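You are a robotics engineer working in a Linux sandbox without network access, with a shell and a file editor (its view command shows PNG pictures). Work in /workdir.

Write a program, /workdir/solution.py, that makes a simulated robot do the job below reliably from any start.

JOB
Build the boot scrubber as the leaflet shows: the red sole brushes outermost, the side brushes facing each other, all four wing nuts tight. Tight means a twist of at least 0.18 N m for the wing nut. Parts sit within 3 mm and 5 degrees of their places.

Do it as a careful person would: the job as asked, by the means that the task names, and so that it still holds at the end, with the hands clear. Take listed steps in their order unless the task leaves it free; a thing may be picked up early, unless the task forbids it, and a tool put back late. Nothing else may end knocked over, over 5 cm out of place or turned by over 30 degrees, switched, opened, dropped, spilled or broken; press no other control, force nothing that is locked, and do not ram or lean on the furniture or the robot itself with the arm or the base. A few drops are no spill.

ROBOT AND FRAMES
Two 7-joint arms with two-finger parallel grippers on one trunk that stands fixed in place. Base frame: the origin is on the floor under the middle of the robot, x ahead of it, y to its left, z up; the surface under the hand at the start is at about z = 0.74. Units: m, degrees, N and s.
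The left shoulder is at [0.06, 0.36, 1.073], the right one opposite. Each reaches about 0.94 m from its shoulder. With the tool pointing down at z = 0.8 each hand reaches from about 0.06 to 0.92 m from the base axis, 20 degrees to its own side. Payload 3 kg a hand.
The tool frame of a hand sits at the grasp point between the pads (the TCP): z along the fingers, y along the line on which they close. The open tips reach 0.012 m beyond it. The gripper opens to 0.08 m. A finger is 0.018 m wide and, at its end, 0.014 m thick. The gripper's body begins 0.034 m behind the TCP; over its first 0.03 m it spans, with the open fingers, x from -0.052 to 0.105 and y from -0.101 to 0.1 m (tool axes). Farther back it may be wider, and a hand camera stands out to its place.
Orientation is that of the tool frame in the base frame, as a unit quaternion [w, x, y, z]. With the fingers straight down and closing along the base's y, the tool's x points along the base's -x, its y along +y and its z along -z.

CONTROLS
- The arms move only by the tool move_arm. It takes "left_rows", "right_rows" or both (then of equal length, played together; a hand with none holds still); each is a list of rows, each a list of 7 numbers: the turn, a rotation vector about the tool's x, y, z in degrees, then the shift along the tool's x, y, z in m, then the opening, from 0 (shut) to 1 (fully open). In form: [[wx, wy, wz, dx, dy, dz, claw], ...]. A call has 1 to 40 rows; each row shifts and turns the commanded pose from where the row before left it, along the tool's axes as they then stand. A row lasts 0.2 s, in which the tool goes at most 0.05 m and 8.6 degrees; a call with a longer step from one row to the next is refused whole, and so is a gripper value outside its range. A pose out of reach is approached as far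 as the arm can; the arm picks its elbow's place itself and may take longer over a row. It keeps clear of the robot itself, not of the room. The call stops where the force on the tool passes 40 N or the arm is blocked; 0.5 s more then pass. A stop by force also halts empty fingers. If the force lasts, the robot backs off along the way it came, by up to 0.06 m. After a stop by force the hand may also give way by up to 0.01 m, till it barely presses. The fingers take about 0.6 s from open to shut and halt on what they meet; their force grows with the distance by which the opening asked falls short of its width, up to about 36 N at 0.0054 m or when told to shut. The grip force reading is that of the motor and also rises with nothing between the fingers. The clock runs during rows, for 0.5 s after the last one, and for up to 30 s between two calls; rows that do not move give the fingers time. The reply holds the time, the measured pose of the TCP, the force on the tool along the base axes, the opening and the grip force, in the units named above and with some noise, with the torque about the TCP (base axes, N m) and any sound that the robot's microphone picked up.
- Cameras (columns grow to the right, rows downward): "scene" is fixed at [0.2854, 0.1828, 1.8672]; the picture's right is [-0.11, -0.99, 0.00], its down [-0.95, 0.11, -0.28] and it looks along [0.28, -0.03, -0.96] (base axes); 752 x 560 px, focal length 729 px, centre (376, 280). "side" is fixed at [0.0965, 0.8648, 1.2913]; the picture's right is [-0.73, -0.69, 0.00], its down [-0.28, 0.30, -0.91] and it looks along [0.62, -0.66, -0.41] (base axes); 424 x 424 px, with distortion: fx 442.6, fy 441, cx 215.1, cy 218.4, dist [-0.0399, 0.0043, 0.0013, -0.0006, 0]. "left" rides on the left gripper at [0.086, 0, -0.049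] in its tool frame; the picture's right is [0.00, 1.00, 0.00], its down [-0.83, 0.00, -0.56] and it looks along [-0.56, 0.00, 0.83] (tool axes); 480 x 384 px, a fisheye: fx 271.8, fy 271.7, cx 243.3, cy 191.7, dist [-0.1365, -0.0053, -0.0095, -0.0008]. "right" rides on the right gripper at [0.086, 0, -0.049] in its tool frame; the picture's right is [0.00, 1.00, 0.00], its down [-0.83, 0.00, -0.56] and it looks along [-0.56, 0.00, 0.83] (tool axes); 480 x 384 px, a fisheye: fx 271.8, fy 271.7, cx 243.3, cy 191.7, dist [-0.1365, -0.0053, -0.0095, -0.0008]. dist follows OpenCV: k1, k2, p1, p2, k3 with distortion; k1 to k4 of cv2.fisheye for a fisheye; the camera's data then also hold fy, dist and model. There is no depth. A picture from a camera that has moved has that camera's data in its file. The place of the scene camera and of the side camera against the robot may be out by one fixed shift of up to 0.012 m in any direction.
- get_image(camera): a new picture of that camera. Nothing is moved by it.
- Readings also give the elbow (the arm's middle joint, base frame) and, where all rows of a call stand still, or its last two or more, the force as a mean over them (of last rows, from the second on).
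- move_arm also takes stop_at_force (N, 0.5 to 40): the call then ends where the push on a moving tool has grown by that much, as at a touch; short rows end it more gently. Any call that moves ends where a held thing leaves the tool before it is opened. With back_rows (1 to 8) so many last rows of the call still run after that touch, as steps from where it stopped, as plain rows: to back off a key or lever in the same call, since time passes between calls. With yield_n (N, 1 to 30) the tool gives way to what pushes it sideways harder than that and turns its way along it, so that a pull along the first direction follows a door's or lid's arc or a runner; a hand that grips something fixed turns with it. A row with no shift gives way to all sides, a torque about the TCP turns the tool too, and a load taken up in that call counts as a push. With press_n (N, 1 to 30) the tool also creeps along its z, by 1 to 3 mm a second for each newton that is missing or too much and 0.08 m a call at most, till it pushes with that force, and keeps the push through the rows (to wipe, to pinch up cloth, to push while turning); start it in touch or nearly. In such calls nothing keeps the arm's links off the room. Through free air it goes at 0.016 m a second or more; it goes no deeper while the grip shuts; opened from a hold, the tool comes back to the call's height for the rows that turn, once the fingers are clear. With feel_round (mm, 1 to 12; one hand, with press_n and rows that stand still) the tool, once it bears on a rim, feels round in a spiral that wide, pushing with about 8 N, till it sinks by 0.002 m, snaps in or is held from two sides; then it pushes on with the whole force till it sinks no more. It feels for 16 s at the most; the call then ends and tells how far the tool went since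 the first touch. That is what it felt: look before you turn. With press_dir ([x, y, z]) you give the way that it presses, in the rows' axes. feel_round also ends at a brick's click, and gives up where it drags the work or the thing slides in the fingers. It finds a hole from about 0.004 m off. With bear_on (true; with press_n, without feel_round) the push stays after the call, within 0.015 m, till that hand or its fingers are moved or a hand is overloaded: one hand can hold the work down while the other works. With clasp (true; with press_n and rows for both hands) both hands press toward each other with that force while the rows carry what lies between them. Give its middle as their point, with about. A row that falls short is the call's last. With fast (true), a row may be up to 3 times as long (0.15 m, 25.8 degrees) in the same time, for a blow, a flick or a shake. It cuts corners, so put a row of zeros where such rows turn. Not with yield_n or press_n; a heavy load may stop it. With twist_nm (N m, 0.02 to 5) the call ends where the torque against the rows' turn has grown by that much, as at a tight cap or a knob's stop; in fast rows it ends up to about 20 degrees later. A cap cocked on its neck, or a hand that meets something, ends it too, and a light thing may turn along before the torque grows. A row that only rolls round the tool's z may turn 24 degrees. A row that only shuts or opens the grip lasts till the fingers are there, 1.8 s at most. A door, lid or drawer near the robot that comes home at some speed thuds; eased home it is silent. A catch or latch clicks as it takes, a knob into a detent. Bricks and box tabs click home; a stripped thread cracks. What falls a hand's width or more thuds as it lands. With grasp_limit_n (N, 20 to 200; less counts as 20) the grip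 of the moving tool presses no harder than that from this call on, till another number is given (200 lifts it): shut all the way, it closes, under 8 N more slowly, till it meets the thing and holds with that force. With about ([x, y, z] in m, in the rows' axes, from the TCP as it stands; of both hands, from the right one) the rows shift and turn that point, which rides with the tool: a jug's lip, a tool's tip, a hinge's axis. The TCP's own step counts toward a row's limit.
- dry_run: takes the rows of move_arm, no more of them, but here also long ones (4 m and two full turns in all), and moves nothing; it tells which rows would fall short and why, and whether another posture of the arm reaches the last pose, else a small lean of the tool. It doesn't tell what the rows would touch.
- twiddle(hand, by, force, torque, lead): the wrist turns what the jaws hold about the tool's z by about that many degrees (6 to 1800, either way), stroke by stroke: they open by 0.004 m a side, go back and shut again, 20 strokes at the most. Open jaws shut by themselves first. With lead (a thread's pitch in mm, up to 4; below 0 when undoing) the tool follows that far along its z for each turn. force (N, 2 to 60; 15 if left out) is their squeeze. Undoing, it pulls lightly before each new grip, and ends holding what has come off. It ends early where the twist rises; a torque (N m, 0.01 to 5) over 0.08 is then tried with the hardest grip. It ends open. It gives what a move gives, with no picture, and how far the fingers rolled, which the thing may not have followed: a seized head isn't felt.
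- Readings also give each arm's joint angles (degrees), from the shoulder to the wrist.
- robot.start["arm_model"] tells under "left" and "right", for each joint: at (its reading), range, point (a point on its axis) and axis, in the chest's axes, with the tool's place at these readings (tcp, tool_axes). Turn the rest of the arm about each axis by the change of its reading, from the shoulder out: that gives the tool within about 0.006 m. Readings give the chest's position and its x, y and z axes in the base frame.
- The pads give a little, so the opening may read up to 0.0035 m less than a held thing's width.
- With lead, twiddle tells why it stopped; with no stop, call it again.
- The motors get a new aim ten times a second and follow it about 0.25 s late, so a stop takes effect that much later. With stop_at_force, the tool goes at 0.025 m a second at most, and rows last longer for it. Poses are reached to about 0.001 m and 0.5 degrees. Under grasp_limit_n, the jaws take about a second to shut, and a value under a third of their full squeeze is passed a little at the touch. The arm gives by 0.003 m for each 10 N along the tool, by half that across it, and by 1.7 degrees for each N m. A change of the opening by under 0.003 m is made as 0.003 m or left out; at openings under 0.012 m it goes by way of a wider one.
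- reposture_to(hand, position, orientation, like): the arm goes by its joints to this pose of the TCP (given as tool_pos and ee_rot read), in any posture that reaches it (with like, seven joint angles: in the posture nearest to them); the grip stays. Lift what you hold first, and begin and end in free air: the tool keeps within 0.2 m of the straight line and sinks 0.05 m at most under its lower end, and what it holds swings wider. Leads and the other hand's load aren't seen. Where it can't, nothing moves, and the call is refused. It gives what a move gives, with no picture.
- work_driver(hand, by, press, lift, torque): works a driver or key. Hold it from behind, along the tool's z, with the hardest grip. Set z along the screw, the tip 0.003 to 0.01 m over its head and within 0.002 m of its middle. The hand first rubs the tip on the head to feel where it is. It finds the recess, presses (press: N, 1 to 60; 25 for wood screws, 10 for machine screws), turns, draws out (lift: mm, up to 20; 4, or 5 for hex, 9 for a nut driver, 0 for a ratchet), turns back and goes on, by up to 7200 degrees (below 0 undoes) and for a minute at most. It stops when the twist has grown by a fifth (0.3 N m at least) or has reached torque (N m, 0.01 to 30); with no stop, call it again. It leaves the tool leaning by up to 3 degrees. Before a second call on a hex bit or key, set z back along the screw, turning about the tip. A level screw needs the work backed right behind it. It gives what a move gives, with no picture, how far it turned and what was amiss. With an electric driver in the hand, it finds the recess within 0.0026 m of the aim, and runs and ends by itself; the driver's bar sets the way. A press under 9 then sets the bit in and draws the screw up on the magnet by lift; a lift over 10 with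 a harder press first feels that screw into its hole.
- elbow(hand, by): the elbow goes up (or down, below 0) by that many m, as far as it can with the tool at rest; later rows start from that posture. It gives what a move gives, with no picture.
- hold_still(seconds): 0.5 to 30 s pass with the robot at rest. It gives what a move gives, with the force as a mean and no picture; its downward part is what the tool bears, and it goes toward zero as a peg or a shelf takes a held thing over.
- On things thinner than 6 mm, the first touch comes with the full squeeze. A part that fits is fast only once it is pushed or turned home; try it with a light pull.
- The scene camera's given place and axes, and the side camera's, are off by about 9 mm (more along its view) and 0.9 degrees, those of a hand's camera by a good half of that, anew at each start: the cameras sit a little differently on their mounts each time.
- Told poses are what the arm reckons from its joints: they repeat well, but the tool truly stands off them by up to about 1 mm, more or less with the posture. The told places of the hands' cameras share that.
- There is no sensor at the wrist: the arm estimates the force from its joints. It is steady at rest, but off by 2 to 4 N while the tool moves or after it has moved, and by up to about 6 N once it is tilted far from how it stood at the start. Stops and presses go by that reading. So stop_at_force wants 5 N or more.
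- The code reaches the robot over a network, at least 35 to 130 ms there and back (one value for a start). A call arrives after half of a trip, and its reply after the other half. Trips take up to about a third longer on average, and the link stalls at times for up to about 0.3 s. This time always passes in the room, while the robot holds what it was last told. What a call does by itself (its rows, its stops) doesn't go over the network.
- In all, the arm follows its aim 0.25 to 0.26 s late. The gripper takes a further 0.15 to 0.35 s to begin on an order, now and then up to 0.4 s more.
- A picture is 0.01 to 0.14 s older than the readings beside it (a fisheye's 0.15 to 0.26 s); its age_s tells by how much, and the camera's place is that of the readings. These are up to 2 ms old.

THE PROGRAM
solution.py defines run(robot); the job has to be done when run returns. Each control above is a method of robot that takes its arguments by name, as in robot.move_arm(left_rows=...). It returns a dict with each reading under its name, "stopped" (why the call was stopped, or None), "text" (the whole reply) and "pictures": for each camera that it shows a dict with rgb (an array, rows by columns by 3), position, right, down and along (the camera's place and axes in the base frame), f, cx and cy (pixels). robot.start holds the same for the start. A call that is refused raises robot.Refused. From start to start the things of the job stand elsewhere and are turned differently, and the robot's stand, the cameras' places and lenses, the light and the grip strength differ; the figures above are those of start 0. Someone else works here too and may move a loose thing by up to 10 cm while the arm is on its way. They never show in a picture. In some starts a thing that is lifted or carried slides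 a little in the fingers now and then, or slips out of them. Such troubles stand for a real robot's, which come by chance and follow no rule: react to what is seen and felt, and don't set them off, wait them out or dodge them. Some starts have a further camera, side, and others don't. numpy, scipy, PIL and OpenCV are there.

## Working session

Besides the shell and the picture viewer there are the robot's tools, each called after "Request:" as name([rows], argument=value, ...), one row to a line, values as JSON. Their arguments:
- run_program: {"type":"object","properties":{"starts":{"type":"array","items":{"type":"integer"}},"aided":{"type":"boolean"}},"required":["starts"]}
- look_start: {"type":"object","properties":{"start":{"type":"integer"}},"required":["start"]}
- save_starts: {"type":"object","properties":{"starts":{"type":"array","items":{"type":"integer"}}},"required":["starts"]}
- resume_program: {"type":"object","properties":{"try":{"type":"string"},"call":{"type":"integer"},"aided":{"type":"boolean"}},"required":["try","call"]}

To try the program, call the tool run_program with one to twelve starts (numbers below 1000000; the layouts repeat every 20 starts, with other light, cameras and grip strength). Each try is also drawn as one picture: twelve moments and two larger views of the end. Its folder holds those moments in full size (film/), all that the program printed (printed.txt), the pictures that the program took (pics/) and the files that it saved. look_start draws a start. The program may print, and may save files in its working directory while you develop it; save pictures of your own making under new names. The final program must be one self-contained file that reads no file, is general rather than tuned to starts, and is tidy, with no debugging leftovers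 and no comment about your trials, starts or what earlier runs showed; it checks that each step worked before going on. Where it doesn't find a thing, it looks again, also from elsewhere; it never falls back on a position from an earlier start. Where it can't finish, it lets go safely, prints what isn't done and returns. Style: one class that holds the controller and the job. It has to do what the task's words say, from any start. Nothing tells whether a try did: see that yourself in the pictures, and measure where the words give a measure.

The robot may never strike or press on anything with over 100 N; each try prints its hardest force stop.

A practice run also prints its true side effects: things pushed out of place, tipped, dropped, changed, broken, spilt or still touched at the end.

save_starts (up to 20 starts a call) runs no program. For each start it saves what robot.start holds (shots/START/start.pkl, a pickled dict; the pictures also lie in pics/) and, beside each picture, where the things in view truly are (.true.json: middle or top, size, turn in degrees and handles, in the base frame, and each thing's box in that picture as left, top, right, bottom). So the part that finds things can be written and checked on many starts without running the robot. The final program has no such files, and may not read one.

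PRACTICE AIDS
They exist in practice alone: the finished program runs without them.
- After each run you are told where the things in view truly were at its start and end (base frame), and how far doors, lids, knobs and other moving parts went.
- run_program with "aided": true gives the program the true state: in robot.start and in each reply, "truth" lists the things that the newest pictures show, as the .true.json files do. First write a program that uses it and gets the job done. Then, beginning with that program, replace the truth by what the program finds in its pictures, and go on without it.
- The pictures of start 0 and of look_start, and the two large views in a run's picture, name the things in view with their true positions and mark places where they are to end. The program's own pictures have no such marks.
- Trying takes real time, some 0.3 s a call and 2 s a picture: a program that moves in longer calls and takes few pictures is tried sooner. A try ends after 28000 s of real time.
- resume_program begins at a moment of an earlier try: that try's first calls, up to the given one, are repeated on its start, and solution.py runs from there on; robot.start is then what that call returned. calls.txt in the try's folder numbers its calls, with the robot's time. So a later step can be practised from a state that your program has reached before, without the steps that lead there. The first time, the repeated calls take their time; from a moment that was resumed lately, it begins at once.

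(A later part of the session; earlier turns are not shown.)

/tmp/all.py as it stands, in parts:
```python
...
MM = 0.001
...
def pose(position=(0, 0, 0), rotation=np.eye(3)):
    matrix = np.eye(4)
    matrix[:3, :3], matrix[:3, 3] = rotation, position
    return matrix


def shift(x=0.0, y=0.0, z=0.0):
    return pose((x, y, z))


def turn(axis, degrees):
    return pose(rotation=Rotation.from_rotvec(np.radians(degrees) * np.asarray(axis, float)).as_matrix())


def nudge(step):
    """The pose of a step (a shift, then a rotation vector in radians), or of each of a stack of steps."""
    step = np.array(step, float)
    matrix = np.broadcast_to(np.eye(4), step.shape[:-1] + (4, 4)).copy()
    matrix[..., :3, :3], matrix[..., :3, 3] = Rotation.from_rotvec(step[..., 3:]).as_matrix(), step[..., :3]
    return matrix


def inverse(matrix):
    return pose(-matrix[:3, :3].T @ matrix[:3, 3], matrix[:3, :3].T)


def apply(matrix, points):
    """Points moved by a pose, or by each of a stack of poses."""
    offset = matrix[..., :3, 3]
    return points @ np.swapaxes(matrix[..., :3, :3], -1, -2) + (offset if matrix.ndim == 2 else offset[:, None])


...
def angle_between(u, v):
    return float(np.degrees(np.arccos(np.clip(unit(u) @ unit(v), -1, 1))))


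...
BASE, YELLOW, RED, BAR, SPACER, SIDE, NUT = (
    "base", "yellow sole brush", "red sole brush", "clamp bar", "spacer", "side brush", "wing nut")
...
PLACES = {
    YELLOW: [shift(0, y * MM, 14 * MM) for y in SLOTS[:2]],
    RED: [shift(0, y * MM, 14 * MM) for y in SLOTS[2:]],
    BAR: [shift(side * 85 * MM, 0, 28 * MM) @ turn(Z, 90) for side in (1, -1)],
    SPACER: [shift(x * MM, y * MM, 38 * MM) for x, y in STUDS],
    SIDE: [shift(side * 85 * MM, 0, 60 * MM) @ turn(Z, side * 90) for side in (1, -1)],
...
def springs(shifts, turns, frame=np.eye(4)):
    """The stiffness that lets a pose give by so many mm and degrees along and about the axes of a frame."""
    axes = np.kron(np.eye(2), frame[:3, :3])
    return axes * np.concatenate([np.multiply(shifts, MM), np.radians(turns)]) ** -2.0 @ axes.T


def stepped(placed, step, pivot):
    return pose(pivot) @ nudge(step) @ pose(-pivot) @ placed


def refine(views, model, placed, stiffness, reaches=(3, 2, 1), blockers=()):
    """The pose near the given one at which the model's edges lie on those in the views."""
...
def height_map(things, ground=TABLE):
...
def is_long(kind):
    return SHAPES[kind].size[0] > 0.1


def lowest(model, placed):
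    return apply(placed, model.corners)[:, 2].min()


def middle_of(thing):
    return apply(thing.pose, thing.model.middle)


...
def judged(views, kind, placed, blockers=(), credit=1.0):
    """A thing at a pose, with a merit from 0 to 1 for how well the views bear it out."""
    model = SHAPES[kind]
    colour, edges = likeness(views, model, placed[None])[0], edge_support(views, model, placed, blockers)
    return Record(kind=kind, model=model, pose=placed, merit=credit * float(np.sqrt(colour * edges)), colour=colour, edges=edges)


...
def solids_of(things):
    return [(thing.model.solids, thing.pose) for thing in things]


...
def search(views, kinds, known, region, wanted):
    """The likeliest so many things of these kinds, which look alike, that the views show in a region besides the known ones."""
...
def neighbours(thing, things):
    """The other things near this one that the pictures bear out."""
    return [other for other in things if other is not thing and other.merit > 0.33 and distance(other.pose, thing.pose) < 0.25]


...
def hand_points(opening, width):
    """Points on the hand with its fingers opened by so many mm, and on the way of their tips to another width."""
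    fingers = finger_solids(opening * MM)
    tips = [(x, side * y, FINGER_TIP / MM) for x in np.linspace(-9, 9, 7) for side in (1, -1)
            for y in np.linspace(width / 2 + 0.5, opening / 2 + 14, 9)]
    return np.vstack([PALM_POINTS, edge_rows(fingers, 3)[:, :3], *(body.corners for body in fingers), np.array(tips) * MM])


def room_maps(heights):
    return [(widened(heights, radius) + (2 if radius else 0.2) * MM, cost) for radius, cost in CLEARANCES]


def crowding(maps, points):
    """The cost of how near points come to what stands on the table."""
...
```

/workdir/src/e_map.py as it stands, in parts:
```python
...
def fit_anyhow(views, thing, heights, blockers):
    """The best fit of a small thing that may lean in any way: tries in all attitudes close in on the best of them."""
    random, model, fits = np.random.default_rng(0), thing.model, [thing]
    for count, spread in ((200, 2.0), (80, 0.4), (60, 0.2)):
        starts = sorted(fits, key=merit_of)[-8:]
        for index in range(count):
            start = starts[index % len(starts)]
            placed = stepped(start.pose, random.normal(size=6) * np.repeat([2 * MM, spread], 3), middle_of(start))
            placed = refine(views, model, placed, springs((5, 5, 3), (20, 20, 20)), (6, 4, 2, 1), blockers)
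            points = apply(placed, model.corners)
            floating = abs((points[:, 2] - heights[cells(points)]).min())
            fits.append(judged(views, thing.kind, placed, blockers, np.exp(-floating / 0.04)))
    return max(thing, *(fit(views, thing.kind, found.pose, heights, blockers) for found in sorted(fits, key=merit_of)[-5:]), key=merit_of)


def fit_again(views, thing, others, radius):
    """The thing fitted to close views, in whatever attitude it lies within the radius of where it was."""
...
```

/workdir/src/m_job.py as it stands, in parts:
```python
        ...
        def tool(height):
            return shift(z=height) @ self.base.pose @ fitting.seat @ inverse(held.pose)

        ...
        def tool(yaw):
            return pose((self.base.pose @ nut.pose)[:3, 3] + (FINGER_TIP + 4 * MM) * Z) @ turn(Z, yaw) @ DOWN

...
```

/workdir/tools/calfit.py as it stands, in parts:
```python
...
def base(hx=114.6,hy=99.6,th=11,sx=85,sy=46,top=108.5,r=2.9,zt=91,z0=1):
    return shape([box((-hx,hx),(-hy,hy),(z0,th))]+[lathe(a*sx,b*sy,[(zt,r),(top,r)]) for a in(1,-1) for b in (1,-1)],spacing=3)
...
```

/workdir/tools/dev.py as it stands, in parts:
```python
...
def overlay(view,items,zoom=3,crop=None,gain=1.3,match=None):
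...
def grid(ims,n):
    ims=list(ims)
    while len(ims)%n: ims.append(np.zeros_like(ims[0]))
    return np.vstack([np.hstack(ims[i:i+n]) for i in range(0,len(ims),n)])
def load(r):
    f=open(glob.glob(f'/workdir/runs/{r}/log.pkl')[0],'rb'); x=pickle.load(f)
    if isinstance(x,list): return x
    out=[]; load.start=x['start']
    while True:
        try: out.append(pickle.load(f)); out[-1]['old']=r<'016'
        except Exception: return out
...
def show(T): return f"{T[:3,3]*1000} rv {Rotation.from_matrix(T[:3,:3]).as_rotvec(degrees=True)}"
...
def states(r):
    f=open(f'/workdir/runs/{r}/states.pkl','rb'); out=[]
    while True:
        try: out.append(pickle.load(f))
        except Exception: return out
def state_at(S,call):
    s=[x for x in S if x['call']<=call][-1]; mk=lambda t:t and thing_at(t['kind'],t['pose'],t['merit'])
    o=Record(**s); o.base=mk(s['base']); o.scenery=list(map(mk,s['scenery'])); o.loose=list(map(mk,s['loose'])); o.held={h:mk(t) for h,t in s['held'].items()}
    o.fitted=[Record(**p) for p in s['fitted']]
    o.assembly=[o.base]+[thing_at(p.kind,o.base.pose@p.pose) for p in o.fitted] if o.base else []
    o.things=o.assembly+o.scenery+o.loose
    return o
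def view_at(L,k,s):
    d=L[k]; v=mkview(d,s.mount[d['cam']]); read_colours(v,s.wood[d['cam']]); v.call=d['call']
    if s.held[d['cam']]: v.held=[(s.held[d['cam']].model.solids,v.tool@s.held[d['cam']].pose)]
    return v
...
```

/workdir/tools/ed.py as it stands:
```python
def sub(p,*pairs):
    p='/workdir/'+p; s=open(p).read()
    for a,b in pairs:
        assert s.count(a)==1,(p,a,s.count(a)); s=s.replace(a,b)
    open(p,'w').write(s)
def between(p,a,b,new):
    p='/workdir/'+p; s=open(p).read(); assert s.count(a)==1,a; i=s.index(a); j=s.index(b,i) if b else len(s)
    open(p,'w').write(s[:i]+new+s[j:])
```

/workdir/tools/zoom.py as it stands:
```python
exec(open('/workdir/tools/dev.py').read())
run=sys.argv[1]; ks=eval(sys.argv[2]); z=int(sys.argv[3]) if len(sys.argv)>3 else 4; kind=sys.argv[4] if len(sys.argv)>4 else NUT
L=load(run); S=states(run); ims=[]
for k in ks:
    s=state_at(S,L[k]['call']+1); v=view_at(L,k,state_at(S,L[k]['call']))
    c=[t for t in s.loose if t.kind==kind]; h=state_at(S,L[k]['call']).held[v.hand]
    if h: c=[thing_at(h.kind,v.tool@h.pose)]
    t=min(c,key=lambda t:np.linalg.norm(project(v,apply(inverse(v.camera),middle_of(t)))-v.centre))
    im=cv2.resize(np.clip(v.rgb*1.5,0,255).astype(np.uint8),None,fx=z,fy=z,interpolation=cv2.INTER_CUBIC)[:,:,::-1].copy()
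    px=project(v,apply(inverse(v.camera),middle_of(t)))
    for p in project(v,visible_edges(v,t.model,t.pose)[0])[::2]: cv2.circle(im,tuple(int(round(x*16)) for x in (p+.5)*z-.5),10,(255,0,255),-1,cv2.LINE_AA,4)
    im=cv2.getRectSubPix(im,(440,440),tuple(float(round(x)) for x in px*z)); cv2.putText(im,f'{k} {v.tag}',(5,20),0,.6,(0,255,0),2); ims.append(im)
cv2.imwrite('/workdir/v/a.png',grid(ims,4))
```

```bash
cd /workdir; cat > tools/sum.sh <<'E'
for d in runs/$1_start*; do echo "== $d force stops $(grep -c passed $d/calls2.txt)"; grep "Could not\|Not done\|built\|push\|felt\|unclear\|Traceback" $d/out.txt | cut -c1-130; grep "probe [0-9]" $d/out.txt | awk '{printf "%s:%s ", $5,$6}'; echo; done
E
bash tools/sum.sh 018
```

```text
== runs/018_start103 force stops 0
656 c344 p96 felt 18.904 [ 1.9  0.4 51.4][ 0.  -0.8 -0.5]
The boot scrubber is built.
1:0.12 2:0.05 3:-0.05 4:0.29 5:0.38 1:0.04 2:0.02 3:-0.03 4:0.53 
== runs/018_start109 force stops 0
Could not fit a spacer: the spacer has moved.
1354 c627 p143 felt 4.793 [-0.6  1.1  8. ][ 0.3 -0.3  0. ]
The boot scrubber is built.
1:0.16 2:0.12 3:0.19 4:0.76 1:0.03 2:-0.02 3:0.12 4:0.46 
== runs/018_start114 force stops 0
676 c368 p103 felt 2.931 [-0.6 -0.   7.6][-0.  -0.   0.1]
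1503 c642 p136 felt 5.13 [ 1.5 -0.2  8.6][0. 0. 0.]
The boot scrubber is built.
1:0.24 2:0.2 3:-0.05 4:0.38 1:0.14 2:-0.05 3:0.1 4:0.22 5:0.35 
== runs/018_start115 force stops 0
Could not fit a red sole brush: the red sole brush has moved.
798 c423 p124 felt 5.59 [-0.4  0.5  7.6][-0.2 -0.1 -0.1]
Could not fit a wing nut: the wing nut slipped out of the right hand.
Could not fit a wing nut: the wing nut slipped out of the right hand.
The boot scrubber is built.
1:0.18 2:-0.06 3:0.1 4:0.29 5:0.53 1:0.05 2:0.01 3:0.07 4:0.43 
== runs/018_start116 force stops 0
260 c137 p42 felt 11.563 [ 1.4 -0.8  0.3][-0.5  0.4 -1.1]
280 c147 p45 felt 10.089 [-0.2 -0.6  3.5][-0.3 -0.7 -0.1]
311 c157 p48 felt 10.321 [ 3.1 -1.1  4.2][-0.2 -0.7  1.6]
Could not fit a red sole brush: the red sole brush does not go in.
Could not fit a spacer: the spacer slipped out of the left hand.
Could not fit a spacer: no spacer is to be seen.
1504 c689 p175 felt 5.491 [-0.8 -0.3  7.5][ 0.1  0.1 -0.1]
1740 c751 p181 unclear 0.5 [ 558.5 -509.6  755.2][132.6 -38.3 -13.9]
Could not fit a wing nut: the wing nut slipped out of the right hand.
The boot scrubber is built.
1:0.12 2:0.04 3:-0.12 4:0.37 1:0.06 2:0.0 3:0.08 4:0.49 
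== runs/018_start117 force stops 0
Could not fit a side brush: the side brush has moved.
Could not fit a wing nut: the right hand did not close as it should.
The boot scrubber is built.
1:0.1 2:-0.05 3:0.19 4:0.41 1:0.15 2:-0.01 3:-0.04 4:0.35 
== runs/018_start118 force stops 0
The boot scrubber is built.
1:0.03 2:-0.04 3:0.12 4:0.64 1:0.05 2:-0.03 3:0.14 4:0.66 
== runs/018_start119 force stops 0
Could not fit a red sole brush: the red sole brush has moved.
1469 c672 p153 unclear 0.361 [ 852.2 -414.3  743.4][ 16.3 -23.3 -64.5]
Could not fit a wing nut: the wing nut is not where it was.
1547 c709 p167 unclear 0.379 [ 850.5 -409.9  743. ][ -4.2 -29.7 124. ]
Could not fit a wing nut: the right hand did not close as it should.
1741 c802 p194 felt 5.192 [0.1 0.5 7.6][-0.4  0.2 -0. ]
The boot scrubber is built.
1:0.06 2:0.0 3:-0.02 4:0.72 1:0.07 2:-0.08 3:0.0 4:0.11 5:0.45 
```

```bash
cd /workdir && awk '$1>215 && $1<460 || /Could not fit a red/' runs/018_start116/out.txt | cut -c1-190; echo; grep -B6 -A6 "did not close" runs/018_start117/out.txt | cut -c1-190; echo; awk '$1>1440 && $1<1760 || /Could not fit a wing/' runs/018_start119/out.txt | grep -v "base\|sight" | cut -c1-170
```

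```text
217 c114 p36 hold red sole brush 0.801 0.801 [ 0.1  0.  -0. ][-0.   0.4  0. ]
217 c114 p36 hover 0.489 [-0.6  0.2  0. ][-0.  -0.  -0.1]
220 c116 p36 lowered 3.209 rim 8.0 fall 3.0
220 c116 p36 let go at 3.209
231 c122 p38 base left [ 0.1  0.  -0. ][-0. -0.  0.] 0.685
231 c122 p38 sight red sole brush (0.69, '[0. 0. 0.][0. 0. 0.]') (0.62, '[-0.2  0.4 -0.8][0.7 0.2 0.1]')
231 c122 p38 ====== red sole brush 3 cpu 24
239 c126 p40 inspect red sole brush 0.67 [678.2 235.8 748.7][-0. -0. 90.] moved 0.435
239 c126 p40 plan left 7.253 1.0 [-0.   0.  18.6][180.   0.   0.] 0.042 (np.float64(5.815893520469881), 0.003, 0.03)
241 c129 p41 last look 0.704 [ 0.  -0.1  0. ][ 0. -0. -0.]
253 c134 p42 hold red sole brush 0.379 0.771 [ 1.1 -0.1  2.6][ 0.  -7.6 -0.1]
253 c134 p42 hover 0.497 [-0.4  0.3  0. ][-0.  -0.   0.2]
256 c136 p42 lowered 11.663 rim 8.0 fall 3.0
260 c137 p42 felt 11.563 [ 1.4 -0.8  0.3][-0.5  0.4 -1.1]
269 c142 p44 base left [ 0.2 -0.1  0. ][-0.  -0.   0.1] 0.69
272 c144 p45 hold red sole brush 0.527 0.624 [-1.3 -0.   1. ][-0.  -3.2 -0. ]
272 c144 p45 hover 0.369 [-0.8 -0.1 -0.1][-0.  -0.   0.1]
274 c146 p45 lowered 13.589 rim 8.0 fall 3.0
280 c147 p45 felt 10.089 [-0.2 -0.6  3.5][-0.3 -0.7 -0.1]
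288 c152 p47 base left [-0.1 -0.2  0. ][-0. -0.  0.] 0.699
291 c154 p48 hold red sole brush 0.665 0.77 [2.1 0.1 2.5][-0.  -6.5  0.1]
291 c154 p48 hover 0.445 [-0.6 -0.4 -0.1][-0.   0.   0.1]
294 c156 p48 lowered 13.421 rim 8.0 fall 3.0
311 c157 p48 felt 10.321 [ 3.1 -1.1  4.2][-0.2 -0.7  1.6]
Could not fit a red sole brush: the red sole brush does not go in.
359 c186 p56 survey ba66 le76 ma67 ma64 re67 cl79 cl75 si68 si67 sp77 sp76 sp70 wi63 sp62 wi62 wi53 wi44 cpu 39
376 c190 p58 base right [-0.5  0.  -0. ][-0.  0. -0.] 0.651
376 c190 p58 sight red sole brush (0.0, '[0. 0. 0.][0. 0. 0.]')
388 c196 p60 base left [-0.   0.9 -0. ][-0.  -0.  -0.1] 0.696
400 c203 p62 inspect red sole brush 0.723 [640.5 220.1 748.7][  0.    0.  179.7] moved 0.437
400 c203 p62 plan left 6.879 1.0 [ 0.   0.  18.6][180.   0.  -0.] 0.042 (np.float64(5.805523799492502), 0.003, 0.03)
405 c206 p63 last look 0.707 [0.2 0.1 0. ][ 0.   0.  -0.1]
416 c211 p64 hold red sole brush 0.825 0.824 [-0.1  0.   1.4][-0.  -2.1  0.1]
416 c211 p64 hover 0.48 [-0.5 -0.1  0. ][ 0.  -0.   0.1]
419 c213 p64 lowered 4.709 rim 8.0 fall 3.0
419 c213 p64 let go at 4.709
429 c219 p66 base left [-0.1 -0.   0. ][-0. -0.  0.] 0.686
429 c219 p66 sight red sole brush (0.73, '[0. 0. 0.][0. 0. 0.]') (0.66, '[ 0.2 -0.1  0.9][-1.1 -0.3  0. ]')
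429 c219 p66 ====== red sole brush 4 cpu 42
442 c225 p68 base right [ 0.7 -0.8 -0. ][-0.   0.   0.2] 0.633
442 c225 p68 sight yellow sole brush (0.64, '[0. 0. 0.][0. 0. 0.]')
442 c225 p68 sight yellow sole brush (0.76, '[0. 0. 0.][0. 0. 0.]') (0.7, '[ 0.  -0.2  0. ][-1.   0.1  0. ]')
442 c225 p68 sight red sole brush (0.63, '[0. 0. 0.][0. 0. 0.]') (0.57, '[ 0.   0.2 -0.1][-0.6  0.3  0.2]')
442 c225 p68 sight red sole brush (0.62, '[0. 0. 0.][0. 0. 0.]')
458 c232 p70 inspect clamp bar 0.871 [ 533.6 -334.7  748.7][ -0.   -0.  -90.1] moved 0.319
458 c232 p70 plan right 4.643 1.0 [ 0.   0.  14.6][180.   0.  -0.] 0.04 (np.float64(3.1601673982373732), 0.03, 0.034)

1487 c642 p141 twiddle the twist at the wrist rose to the torque asked for 600.0 8
1498 c648 p143 base right [-0.8  0.5 -0. ][-0.  0. -0.] 0.513
1498 c648 p143 sight wing nut (0.53, '[0. 0. 0.][0. 0. 0.]') (0.49, '[-0.2 -0.1  0. ][-0.  -0.  -9.3]')
1508 c652 p145 inspect wing nut 0.59 [ 697.1 -468.2  747.3][ 50.  112.  129.9] moved 9.694
1508 c652 p145 plan right 78.899 20.885 [-9.8 -8.4 14.6][-90.8  22.8  13.9] 0.034 None
1518 c655 p146 last look 0.599 [-0.1  0.1 -0. ][-0.  -0.  -0.1]
Could not fit a wing nut: the right hand did not close as it should.
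1562 c684 p154 survey ba60 le65 ma64 ma64 wi51 cpu 121
1573 c688 p156 base right [ 0.5  0.1 -0. ][-0.   0.   0.2] 0.508
1573 c688 p156 sight wing nut (0.17, '[0. 0. 0.][0. 0. 0.]') (0.17, '[ 0.2  2.1 -0. ][  -0.    -0.  -144.5]')
1588 c692 p158 inspect wing nut 0.673 [ 716.3 -468.1  747.7][  59.1 -104.9 -117.7] moved 1.268
1588 c692 p158 plan right 81.334 17.739 [ 4.5 -8.2  4.9][-72.3 -53.9  24.6] 0.046 None
1595 c695 p159 last look 0.671 [ 0.2 -0.1 -0. ][ 0.  0. -0.]

1449 c662 p149 twiddle the twist at the wrist rose to the torque asked for 582.0 6
1469 c672 p153 unclear 0.361 [ 852.2 -414.3  743.4][ 16.3 -23.3 -64.5]
1480 c676 p155 inspect wing nut 0.299 [ 848.1 -406.9  744.9][ 40.5  13.1 -41.8] moved 6.117
Could not fit a wing nut: the wing nut is not where it was.
1526 c701 p163 survey ba66 le66 ma65 ma63 wi22 cpu 143
1547 c709 p167 unclear 0.379 [ 850.5 -409.9  743. ][ -4.2 -29.7 124. ]
1558 c713 p169 inspect wing nut 0.287 [ 850.2 -409.6  743.1][ -3.1 -30.5 123.5] moved 19.524
1558 c713 p169 plan right 29.158 2.0 [ 0.   0.  21.8][-127.3 -127.3    0. ] 0.05 None
1575 c716 p170 last look 0.313 [ 0. -0. -0.][-0.  -0.   0.1]
Could not fit a wing nut: the right hand did not close as it should.
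1620 c745 p178 survey ba64 le71 ma66 ma66 wi50 cpu 172
1644 c753 p182 inspect wing nut 0.611 [ 850.1 -406.8  747.4][ 40.5 101.9 101.9] moved 1.027
1644 c753 p182 plan right 64.89 16.9 [10.5 -8.3  6.9][-79.1 -35.4  46.9] 0.046 None
1650 c756 p183 last look 0.578 [-0.3  0.2 -0. ][-0.  -0.  -0.1]
1679 c772 p187 inspect wing nut 0.63 [ 642.  -285.1  756.1][47.3 95.9 95.9] moved 2.171
1679 c772 p187 plan right 42.652 9.6 [ 3.7  0.  17.4][-94.8 -94.8  48.3] 0.05 None
1685 c775 p188 last look 0.635 [-0.2 -0.1  0. ][ 0. -0.  0.]
1718 c791 p192 inspect wing nut 0.669 [ 651.8 -284.2  748.7][  -0.     0.  -149.6] moved 4.912
1718 c791 p192 plan right 3.778 1.0 [ 0.   0.  15.1][180.   0.  -0.] 0.031 (np.float64(2.6501618797026216), 0.004, 0.025)
1721 c794 p193 last look 0.691 [-0.1 -0.1  0. ][-0. -0. -0.]
1732 c799 p194 hold wing nut 0.692 0.681 [0.4 0.  0.3][-0.  1.  0.]
1732 c799 p194 hover 0.616 [-0.1  0.3 -0. ][-0.  -0.  -0.6]
1735 c801 p194 lowered 12.792 rim 14.0 fall 4.0
1741 c802 p194 felt 5.192 [0.1 0.5 7.6][-0.4  0.2 -0. ]
1741 c802 p194 let go at 5.192
1752 c808 p196 ====== wing nut 16 cpu 187
```

```bash
cd /workdir && python tools/zoom.py 018_start119 "[151,152,153,154,165,167,168,169]" 6
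```

```text
(no output)
```

View /workdir/v/a.png

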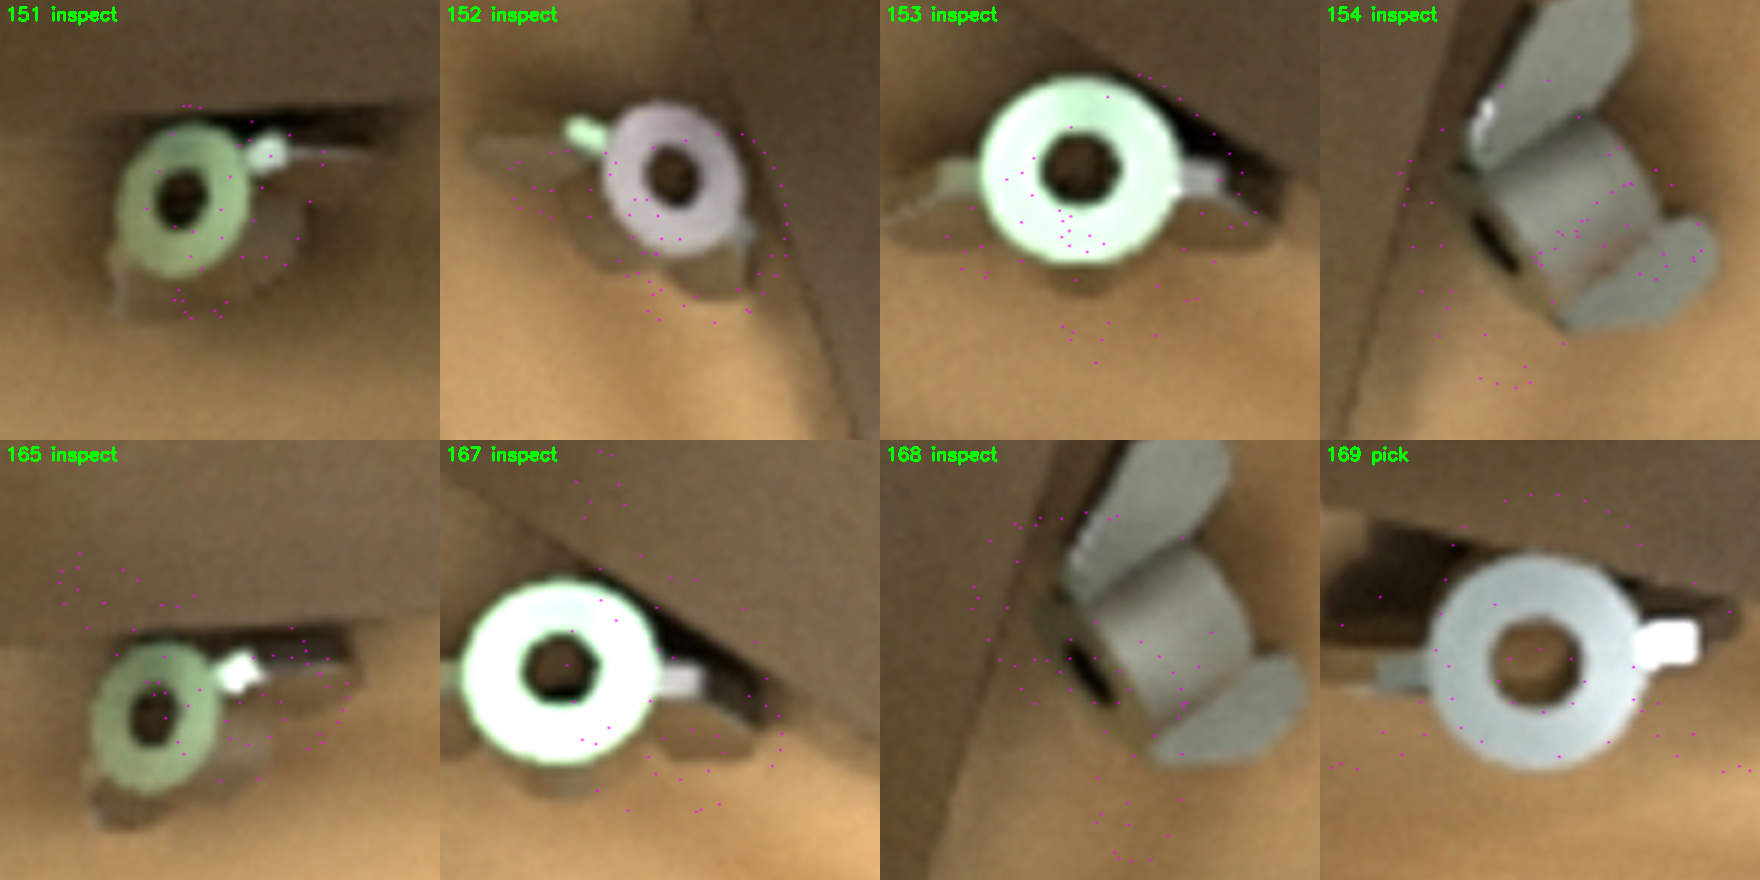

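```bash
cd /workdir && cat tools/nutset.py; cat > /tmp/a.py <<'E'
exec(open('/workdir/tools/dev.py').read())
run='018_start119'; L=load(run); S=states(run)
for ks in ([151,152,153,154],[165,166,167,168]):
    s=state_at(S,L[ks[0]]['call']); views=[view_at(L,k,s) for k in ks]
    thing=[t for t in s.loose if t.kind==NUT][0]; others=neighbours(thing,s.things); blockers=solids_of(others); model=thing.model
    print(show(thing.pose),[o.kind for o in others])
    random=np.random.default_rng(1); fits=[]; t0=time.time()
    c=np.array([.850,-.408,.752])
    for i in range(500):
        placed=pose(c+random.normal(size=3)*2*MM,Rotation.random(random_state=i).as_matrix())@pose(-model.middle)
        placed=refine(views,model,placed,springs((5,5,3),(20,20,20)),(12,8,6,4,2,1),blockers)
        fits.append(judged(views,NUT,placed,blockers))
    print(time.time()-t0)
    for f in sorted(fits,key=lambda f:-f.edges)[:8]: print('%.2f c%.2f e%.2f'%(f.merit,f.colour,f.edges),middle_of(f)/MM,f.pose[:3,2],f.pose[:3,0],'%.1f'%(lowest(model,f.pose)/MM))
    b=max(fits,key=lambda f:f.edges)
    ims=[overlay(v,[(model,b.pose)],5,(360,360)) for v in views]
    allims=globals().get('allims',[])+ims
cv2.imwrite('/workdir/v/a.png',grid(allims,4))
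E
python /tmp/a.py
```

```text
"""collects the recorded inspections of small parts into v/small.pkl"""
exec(open('/workdir/tools/dev.py').read())
import os
out=[]
for run in [os.path.basename(r) for r in sorted(glob.glob('/workdir/runs/01[356789]_*'))]:
    L=load(run); S=states(run)
    for k in [k for k in range(len(L)-1) if L[k]['tag']=='inspect' and L[k+1]['tag']=='inspect' and L[k-1]['tag']!='inspect']:
        s=state_at(S,L[k]['call']); V=[view_at(L,j,s) for j in (k,k+1)]
        aim=lambda t:sum(angle_between(middle_of(t)-v.camera[:3,3],(v.camera@turn(X,7))[:3,2]) for v in V)
        t=min(s.loose,key=aim)
        if t.kind!=NUT: continue
        nxt=([x for x in S if x['call']>=L[k+1]['call']]+S[-1:])[0]
        after=[thing_at(**{'kind':x['kind'],'placed':x['pose'],'merit':x['merit']}) for x in nxt['loose'] if x['kind']==NUT]
        a=min(after,key=lambda a:distance(a.pose,t.pose))
        out.append((run,k,t.pose,a.pose,a.merit))
pickle.dump(out,open('/workdir/v/small.pkl','wb')); print(len(out),np.histogram([o[-1] for o in out],np.arange(.2,.85,.05)))
[ 843.02 -406.47  748.2 ] rv [ 16.41  55.04 -17.42] ['mat']
17.05787467956543
0.47 c0.36 e0.62 [ 853.71 -409.69  746.92] [ 0.65  0.46 -0.61] [-0.58  0.81 -0.01] 739.8
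0.48 c0.38 e0.62 [ 853.69 -409.67  746.95] [ 0.65  0.46 -0.61] [ 0.58 -0.81  0.  ] 739.9
0.47 c0.36 e0.61 [ 853.7  -409.68  746.93] [ 0.65  0.46 -0.61] [-0.58  0.81 -0.01] 739.8
0.47 c0.36 e0.61 [ 853.7  -409.68  746.93] [ 0.65  0.46 -0.61] [-0.58  0.81 -0.01] 739.8
0.43 c0.38 e0.50 [ 852.59 -409.19  746.43] [ 0.54  0.52 -0.67] [ 0.46 -0.84 -0.28] 735.4
0.42 c0.36 e0.49 [ 853.04 -409.75  746.14] [ 0.58  0.45 -0.68] [-0.47  0.86  0.17] 736.3
0.42 c0.36 e0.48 [ 853.74 -409.59  746.77] [ 0.64  0.46 -0.61] [-0.7   0.68 -0.23] 736.9
0.42 c0.38 e0.48 [ 853.11 -410.47  745.7 ] [ 0.58  0.37 -0.72] [-0.69  0.69 -0.2 ] 735.2
[ 843.67 -403.77  760.55] rv [148.13  71.08 -20.35] ['mat']
16.500296115875244
0.46 c0.35 e0.62 [ 853.42 -409.49  747.53] [ 0.65  0.46 -0.61] [-0.58  0.81  0.  ] 740.4
0.46 c0.35 e0.62 [ 853.42 -409.49  747.53] [ 0.65  0.46 -0.61] [-0.58  0.81  0.  ] 740.4
0.47 c0.35 e0.62 [ 853.4  -409.49  747.57] [ 0.65  0.47 -0.61] [ 0.58 -0.81 -0.  ] 740.5
0.45 c0.34 e0.58 [ 853.34 -409.12  747.42] [ 0.63  0.5  -0.6 ] [ 0.59 -0.81 -0.06] 739.8
0.40 c0.33 e0.49 [ 852.09 -408.95  746.77] [ 0.52  0.51 -0.68] [-0.43  0.85  0.31] 735.2
0.39 c0.32 e0.47 [ 853.13 -409.24  747.41] [ 0.61  0.49 -0.62] [-0.73  0.66 -0.2 ] 737.8
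0.40 c0.34 e0.47 [ 852.17 -410.09  746.28] [ 0.53  0.4  -0.75] [-0.72  0.68 -0.15] 736.3
0.39 c0.34 e0.46 [ 852.75 -409.07  747.25] [ 0.58  0.5  -0.64] [-0.75  0.65 -0.17] 737.9
```

View /workdir/v/a.png

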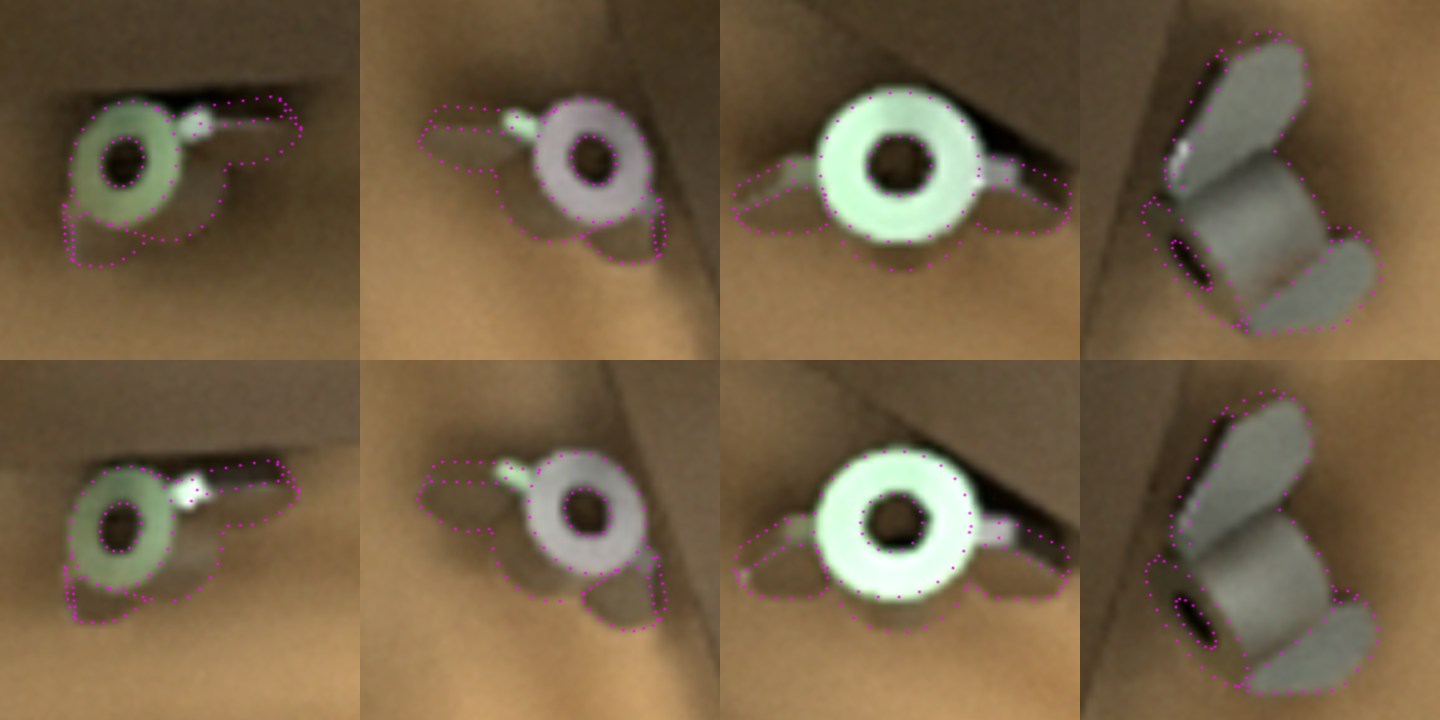

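```bash
cd /workdir && cat > tools/unclear.py <<'E'
exec(open('/workdir/tools/dev.py').read())
import os
out=[]
for run in sorted(os.path.basename(p) for a in sys.argv[1:] for p in glob.glob('/workdir/runs/'+a)):
    text=open(f'/workdir/runs/{run}/out.txt').read().splitlines(); L=None
    for line in text:
        w=line.split()
        if len(w)>6 and w[3]=='inspect' and w[4] in('wing','spacer'):
            m=float(w[6] if w[4]=='wing' else w[5]); p=int(w[2][1:])
            if m>=0.52: continue
            if L is None: L=load(run); S=states(run)
            ks=[p-2,p-1]
            if L[p-3]['tag']=='inspect' and L[p-4]['tag']=='inspect' and any(' p%d unclear'%(p-2) in l for l in text): ks=[p-4,p-3]+ks
            s=state_at(S,L[ks[0]]['call']-1); V=[view_at(L,j,s) for j in ks]
            aim=lambda t:sum(angle_between(middle_of(t)-v.camera[:3,3],(v.camera@turn(X,7))[:3,2]) for v in V)
            t=min(s.loose,key=aim); others=neighbours(t,s.things); t0=time.time()
            f=fit_again(V[:2],t,others,15*MM); a=f.merit
            if len(V)>2: f=fit_again(V,f,others,10*MM)
            print(run,ks,t.kind,'was %.2f now %.2f %.2f e%.2f'%(m,a,f.merit,f.edges),middle_of(f)/MM,f.pose[:3,2],'%.0fs'%(time.time()-t0),flush=True)
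E
python - <<'E'
exec(open('/workdir/tools/ed.py').read())
sub('src/e_map.py',("""    for count, spread in ((200, 2.0), (80, 0.4), (60, 0.2)):
        starts = sorted(fits, key=merit_of)[-8:]
        for index in range(count):
            start = starts[index % len(starts)]
            placed = stepped(start.pose, random.normal(size=6) * np.repeat([2 * MM, spread], 3), middle_of(start))
            placed = refine(views, model, placed, springs((5, 5, 3), (20, 20, 20)), (6, 4, 2, 1), blockers)
""","""    for count, spread in ((200, (4 * MM, 2.0)), (120, (3 * MM, 1.0)), (80, (2 * MM, 0.4)), (40, (MM, 0.2))):
        starts = sorted(fits, key=merit_of)[-8:]
        for index in range(count):
            start = starts[index % len(starts)]
            placed = stepped(start.pose, random.normal(size=6) * np.repeat(spread, 3), middle_of(start))
            placed = refine(views, model, placed, springs((5, 5, 3), (20, 20, 20)), (12, 8, 5, 3, 2, 1), blockers)
"""))
E
python tools/unclear.py '015_start19' '015_start17' '017_*' '018_*'
```

```text
015_start17 [142, 143] wing nut was 0.41 now 0.44 0.44 e0.37 [ 687.9  -482.85  747.4 ] [0.55 0.84 0.  ] 8s
015_start17 [161, 162] wing nut was 0.35 now 0.42 0.42 e0.35 [ 718.78 -116.45  773.86] [-0.06 -0.57 -0.82] 12s
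015_start17 [173, 174] wing nut was 0.34 now 0.41 0.41 e0.47 [ 683.04 -134.08  843.4 ] [-0.2  -0.98 -0.  ] 14s
015_start17 [185, 186] wing nut was 0.35 now 0.35 0.35 e0.44 [ 683.65 -133.    843.4 ] [-0.25 -0.97  0.  ] 15s
015_start17 [197, 198] wing nut was 0.36 now 0.34 0.34 e0.34 [ 719.   -115.99  778.05] [-0.13  0.63 -0.77] 11s
015_start17 [210, 211] wing nut was 0.33 now 0.44 0.44 e0.48 [ 683.71 -133.65  843.4 ] [-0.22 -0.97 -0.  ] 14s
015_start17 [222, 223] wing nut was 0.37 now 0.37 0.37 e0.50 [ 684.28 -133.82  843.4 ] [-0.21 -0.98  0.  ] 15s
015_start19 [169, 170] wing nut was 0.39 now 0.42 0.42 e0.44 [ 848.36 -411.38  751.83] [-0.22 -0.39  0.9 ] 8s
015_start19 [182, 183] wing nut was 0.33 now 0.40 0.40 e0.41 [ 848.67 -411.64  751.8 ] [-0.24 -0.38  0.89] 8s
015_start19 [194, 195] wing nut was 0.34 now 0.39 0.39 e0.57 [ 853.98 -408.13  747.11] [ 0.65  0.47 -0.6 ] 8s
015_start19 [207, 208] wing nut was 0.34 now 0.39 0.39 e0.42 [ 848.27 -412.1   751.96] [-0.32 -0.43  0.84] 8s
015_start19 [220, 221] wing nut was 0.36 now 0.39 0.39 e0.63 [ 853.97 -408.24  747.1 ] [ 0.64  0.47 -0.61] 8s
015_start19 [233, 234] wing nut was 0.34 now 0.42 0.42 e0.44 [ 848.68 -411.73  751.78] [-0.26 -0.36  0.9 ] 8s
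015_start19 [246, 247] wing nut was 0.35 now 0.45 0.45 e0.45 [ 847.93 -412.27  751.64] [-0.19 -0.35  0.92] 8s
015_start19 [258, 259] wing nut was 0.37 now 0.41 0.41 e0.40 [ 848.55 -411.76  751.54] [-0.21 -0.29  0.93] 8s
018_start119 [151, 152, 153, 154] wing nut was 0.30 now 0.36 0.46 e0.61 [ 853.64 -409.68  747.09] [ 0.65  0.47 -0.61] 25s
018_start119 [165, 166, 167, 168] wing nut was 0.29 now 0.38 0.41 e0.61 [ 853.59 -409.47  747.1 ] [ 0.65  0.47 -0.6 ] 24s
```

```bash
cd /workdir && cat > /tmp/a.py <<'E'
exec(open('/workdir/tools/dev.py').read())
import os,re
for run in sorted(os.path.basename(p) for a in ('015_*','017_*','018_*') for p in glob.glob('/workdir/runs/'+a)):
    text=open(f'/workdir/runs/{run}/out.txt').read().splitlines(); L=None
    for i,line in enumerate(text):
        if ' hold ' not in line or ' hover ' not in text[i+1]: continue
        nums=[float(x) for x in re.findall(r'-?\d+\.\d*',line[line.index('['):])]
        kind=re.search(r'hold (\D+) \d',line).group(1)
        if np.linalg.norm(nums[:3])<2 and np.linalg.norm(nums[3:])<(1.5 if is_long(kind) else 5): continue
        if L is None: L=load(run); S=states(run)
        p=int(line.split()[2][1:])-1; s=state_at(S,L[p]['call']-1); v=view_at(L,p,s); held=s.held[v.hand]
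        hp=nudge([*np.array(nums[:3])*MM,*np.radians(nums[3:])])@held.pose
        part=v.tool@held.pose
        place=min(PLACES[kind],key=lambda pl:np.linalg.norm((s.base.pose@pl)[:2,3]-part[:2,3]))
        seat=pose([*part[:2,3],(s.base.pose@place)[2,3]],part[:3,:3])
        nxt=[l for l in text[i:i+5] if 'lowered' in l]
        if not nxt: continue
        fall=float(nxt[0].split()[-1]); w=round(v.width/MM)+1
        maps=room_maps(height_map(s.things))
        c=[crowding(maps,apply(shift(z=fall*MM)@seat@inverse(h),hand_points(w,w))) for h in (held.pose,hp)]
        print(run,p,kind,nums,c,' '.join(nxt[0].split()[3:]))
E
python /tmp/a.py
```

```text
015_start1 41 red sole brush [0.2, -0.0, 1.0, 0.0, -1.5, -0.0] [1.5, 1.5] lowered 2.901 rim 8.0 fall 3.0
015_start1 107 wing nut [2.0, -0.0, -0.9, -0.0, 1.4, -0.0] [1.5, 1.5] lowered 14.929 rim 14.0 fall 4.0
015_start1 135 wing nut [2.2, 0.0, -1.3, -0.0, -0.2, 0.0] [1.5, 1.5] lowered 14.692 rim 14.0 fall 4.0
015_start1 149 wing nut [2.3, -0.0, -1.3, -0.0, -1.5, -0.0] [1.5, 1.5] lowered 6.362 rim 14.0 fall 4.0
015_start17 103 wing nut [0.2, 0.0, 2.9, 0.0, 9.2, 0.0] [1.5, 1.5] lowered 14.772 rim 14.0 fall 4.0
015_start19 49 clamp bar [-0.0, -0.2, 3.4, -0.0, -0.3, -0.2] [0, 0] lowered 29.649 rim 82.0 fall 30.0
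015_start19 271 wing nut [1.9, 0.0, -1.3, -0.0, -1.5, 0.0] [1.5, 1.5] lowered 14.748 rim 14.0 fall 4.0
015_start6 21 yellow sole brush [-0.1, -0.1, 1.2, 0.0, -2.1, -0.1] [0.5, 0.5] lowered 1.017 rim 8.0 fall 0.0
017_start102 64 clamp bar [-0.1, -0.2, 3.0, -0.0, -0.6, -0.2] [0, 0] lowered 60.431 rim 82.0 fall 30.0
017_start102 121 wing nut [-1.7, -0.1, 3.7, -0.0, 5.4, -0.0] [1.5, 1.5] lowered 6.159 rim 14.0 fall 4.0
017_start105 40 yellow sole brush [-0.2, 0.0, 0.7, -0.0, 1.6, 0.0] [1.5, 1.5] lowered 5.095 rim 8.0 fall 3.0
017_start110 44 red sole brush [-0.2, 0.0, 1.1, -0.0, -1.8, 0.0] [1.5, 1.5] lowered 4.367 rim 8.0 fall 3.0
017_start110 104 wing nut [-1.7, -0.1, 1.4, -0.0, -1.5, -0.0] [1.5, 1.5] lowered 12.585 rim 14.0 fall 4.0
017_start111 27 yellow sole brush [0.5, -0.1, -0.3, 0.0, -1.6, -0.1] [4, 1.5] lowered 4.08 rim 8.0 fall 3.0
018_start109 21 yellow sole brush [0.2, 0.1, 1.0, -0.0, -1.6, 0.1] [0.5, 0.5] lowered 0.421 rim 8.0 fall 0.0
018_start114 21 yellow sole brush [-0.1, -0.0, -0.2, 0.0, -1.9, -0.0] [0.5, 12] lowered 1.18 rim 8.0 fall 0.0
018_start114 47 clamp bar [-0.0, -0.1, 2.1, -0.0, -0.6, -0.1] [0, 0] lowered 30.858 rim 82.0 fall 30.0
018_start114 90 side brush [-0.6, 0.0, 2.1, 0.0, 0.1, 0.1] [0, 0] lowered -0.214 rim 50.0 fall 0.0
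018_start114 96 side brush [-0.2, -0.0, 2.1, 0.0, -0.6, -0.0] [0, 0] lowered 29.11 rim 50.0 fall 0.0
018_start114 102 wing nut [-1.7, -0.0, 2.3, -0.0, -0.3, 0.0] [1.5, 1.5] lowered 10.531 rim 14.0 fall 4.0
018_start114 124 wing nut [-0.3, -0.0, 2.3, -0.0, -0.8, 0.0] [1.5, 1.5] lowered 4.223 rim 14.0 fall 4.0
018_start116 23 yellow sole brush [0.4, -0.1, 1.4, 0.0, -4.6, -0.2] [0.5, 0.5] lowered 3.831 rim 8.0 fall 3.0
018_start116 41 red sole brush [1.1, -0.1, 2.6, 0.0, -7.6, -0.1] [0.5, 0.5] lowered 11.663 rim 8.0 fall 3.0
018_start116 44 red sole brush [-1.3, -0.0, 1.0, -0.0, -3.2, -0.0] [1.5, 0.5] lowered 13.589 rim 8.0 fall 3.0
018_start116 47 red sole brush [2.1, 0.1, 2.5, -0.0, -6.5, 0.1] [0.5, 0.5] lowered 13.421 rim 8.0 fall 3.0
018_start116 63 red sole brush [-0.1, 0.0, 1.4, -0.0, -2.1, 0.1] [1.5, 0.5] lowered 4.709 rim 8.0 fall 3.0
018_start116 100 spacer [-0.1, 0.0, 2.2, 0.0, 0.5, -0.0] [1.5, 1.5] lowered 25.251 rim 72.0 fall 25.0
018_start117 25 yellow sole brush [0.2, 0.0, 0.2, -0.0, -1.8, 0.0] [0.5, 0.5] lowered 4.2 rim 8.0 fall 3.0
```

```bash
cd /workdir && cat > /tmp/a.py <<'E'
exec(open('/workdir/tools/dev.py').read())
run='018_start116'; L=load(run); S=states(run); ims=[]
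for k in (41,44,47):
    s=state_at(S,L[k]['call']+5); v=view_at(L,k,s); h=s.held[v.hand]; v.held=[]
    if h is None: h=state_at(S,L[k]['call']).held[v.hand]
    print(show(h.pose),show(v.tool),show(v.tool@h.pose))
    ims.append(overlay(v,[(h.model,v.tool@h.pose)],1,gain=1.4))
cv2.imwrite('/workdir/v/a.png',grid(ims,3))
E
python /tmp/a.py; sed -n '/^131 /,/^139 /p' runs/018_start116/calls2.txt | cut -c1-260
```

```text
[-1.56 -0.06 21.01] rv [-179.58    0.13  -11.89] [649.8 -74.8 805.7] rv [120.25 133.94   0.36] [649.96 -76.3  784.69] rv [-6.34  5.47 96.08]
[-4.02 -0.06 21.94] rv [-179.19    0.13  -16.94] [649.5 -76.7 807.8] rv [-116.65 -129.4    -7.51] [649.52 -77.83 785.53] rv [-2.71  2.6  95.99]
[-4.41  0.01 23.83] rv [177.93   0.03  27.11] [649.2 -75.9 809.1] rv [-114.64 -127.74  -10.69] [649.17 -75.8  784.86] rv [-5.5   5.02 96.06]
131 246.4 move_arm l 1  [0.678, 0.2361, 0.7672] w 0.0252 43.0 F [0.1, -1.5, -0.9] T [0.17, 0.09, -0.28]  
132 249.0 move_arm l 7 {'stop_at_force': 20} [0.6781, 0.2361, 0.7877] w 0.0233 42.8 F [-0.7, 0.1, -1.4] T [0.06, -0.04, -0.32]  
133 252.7 move_arm l 15  [0.6498, -0.0748, 0.8057] w 0.0233 42.5 F [1.3, -0.9, -2.1] T [-0.11, 0.21, 0.08]  
134 pic left #41 check_hold
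135 254.3 move_arm l 4  [0.6505, -0.0778, 0.7913] w 0.0233 42.8 F [0.0, 0.2, 4.7] T [-0.51, -0.07, 0.06]  
136 255.7 move_arm l 5 {'stop_at_force': 7} [0.65, -0.0766, 0.7867] w 0.0233 42.7 F [0.6, 0.0, 1.4] T [-0.12, 0.18, 0.04] stopped in row 4 (left hand): the force on the tool changed by as much as was asked; the c {'stopped in row 4 (left hand)': "the force on 
137 260.5 move_arm l 3 {'press_n': 7, 'feel_round': 3, 'press_dir': [-0.12848212053013253, -0.0027806951737934377, 0.9917079269817451]} [0.6491, -0.0753, 0.7866] w 0.0233 42.9 F [0.4, -0.7, 0.4] T [0.02, 0.22, -0.11] stopped in row 3 (left hand): it sank and b
138 262.5 move_arm l 7 {'stop_at_force': 20} [0.6486, -0.0754, 0.8063] w 0.0233 42.5 F [-1.6, -1.7, -1.4] T [0.3, 0.08, -0.11]  
139 265.6 move_arm l 12  [0.559, -0.0647, 0.9683] w 0.0233 42.9 F [-0.5, 0.8, -2.0] T [-0.19, -0.03, 0.0]  
```

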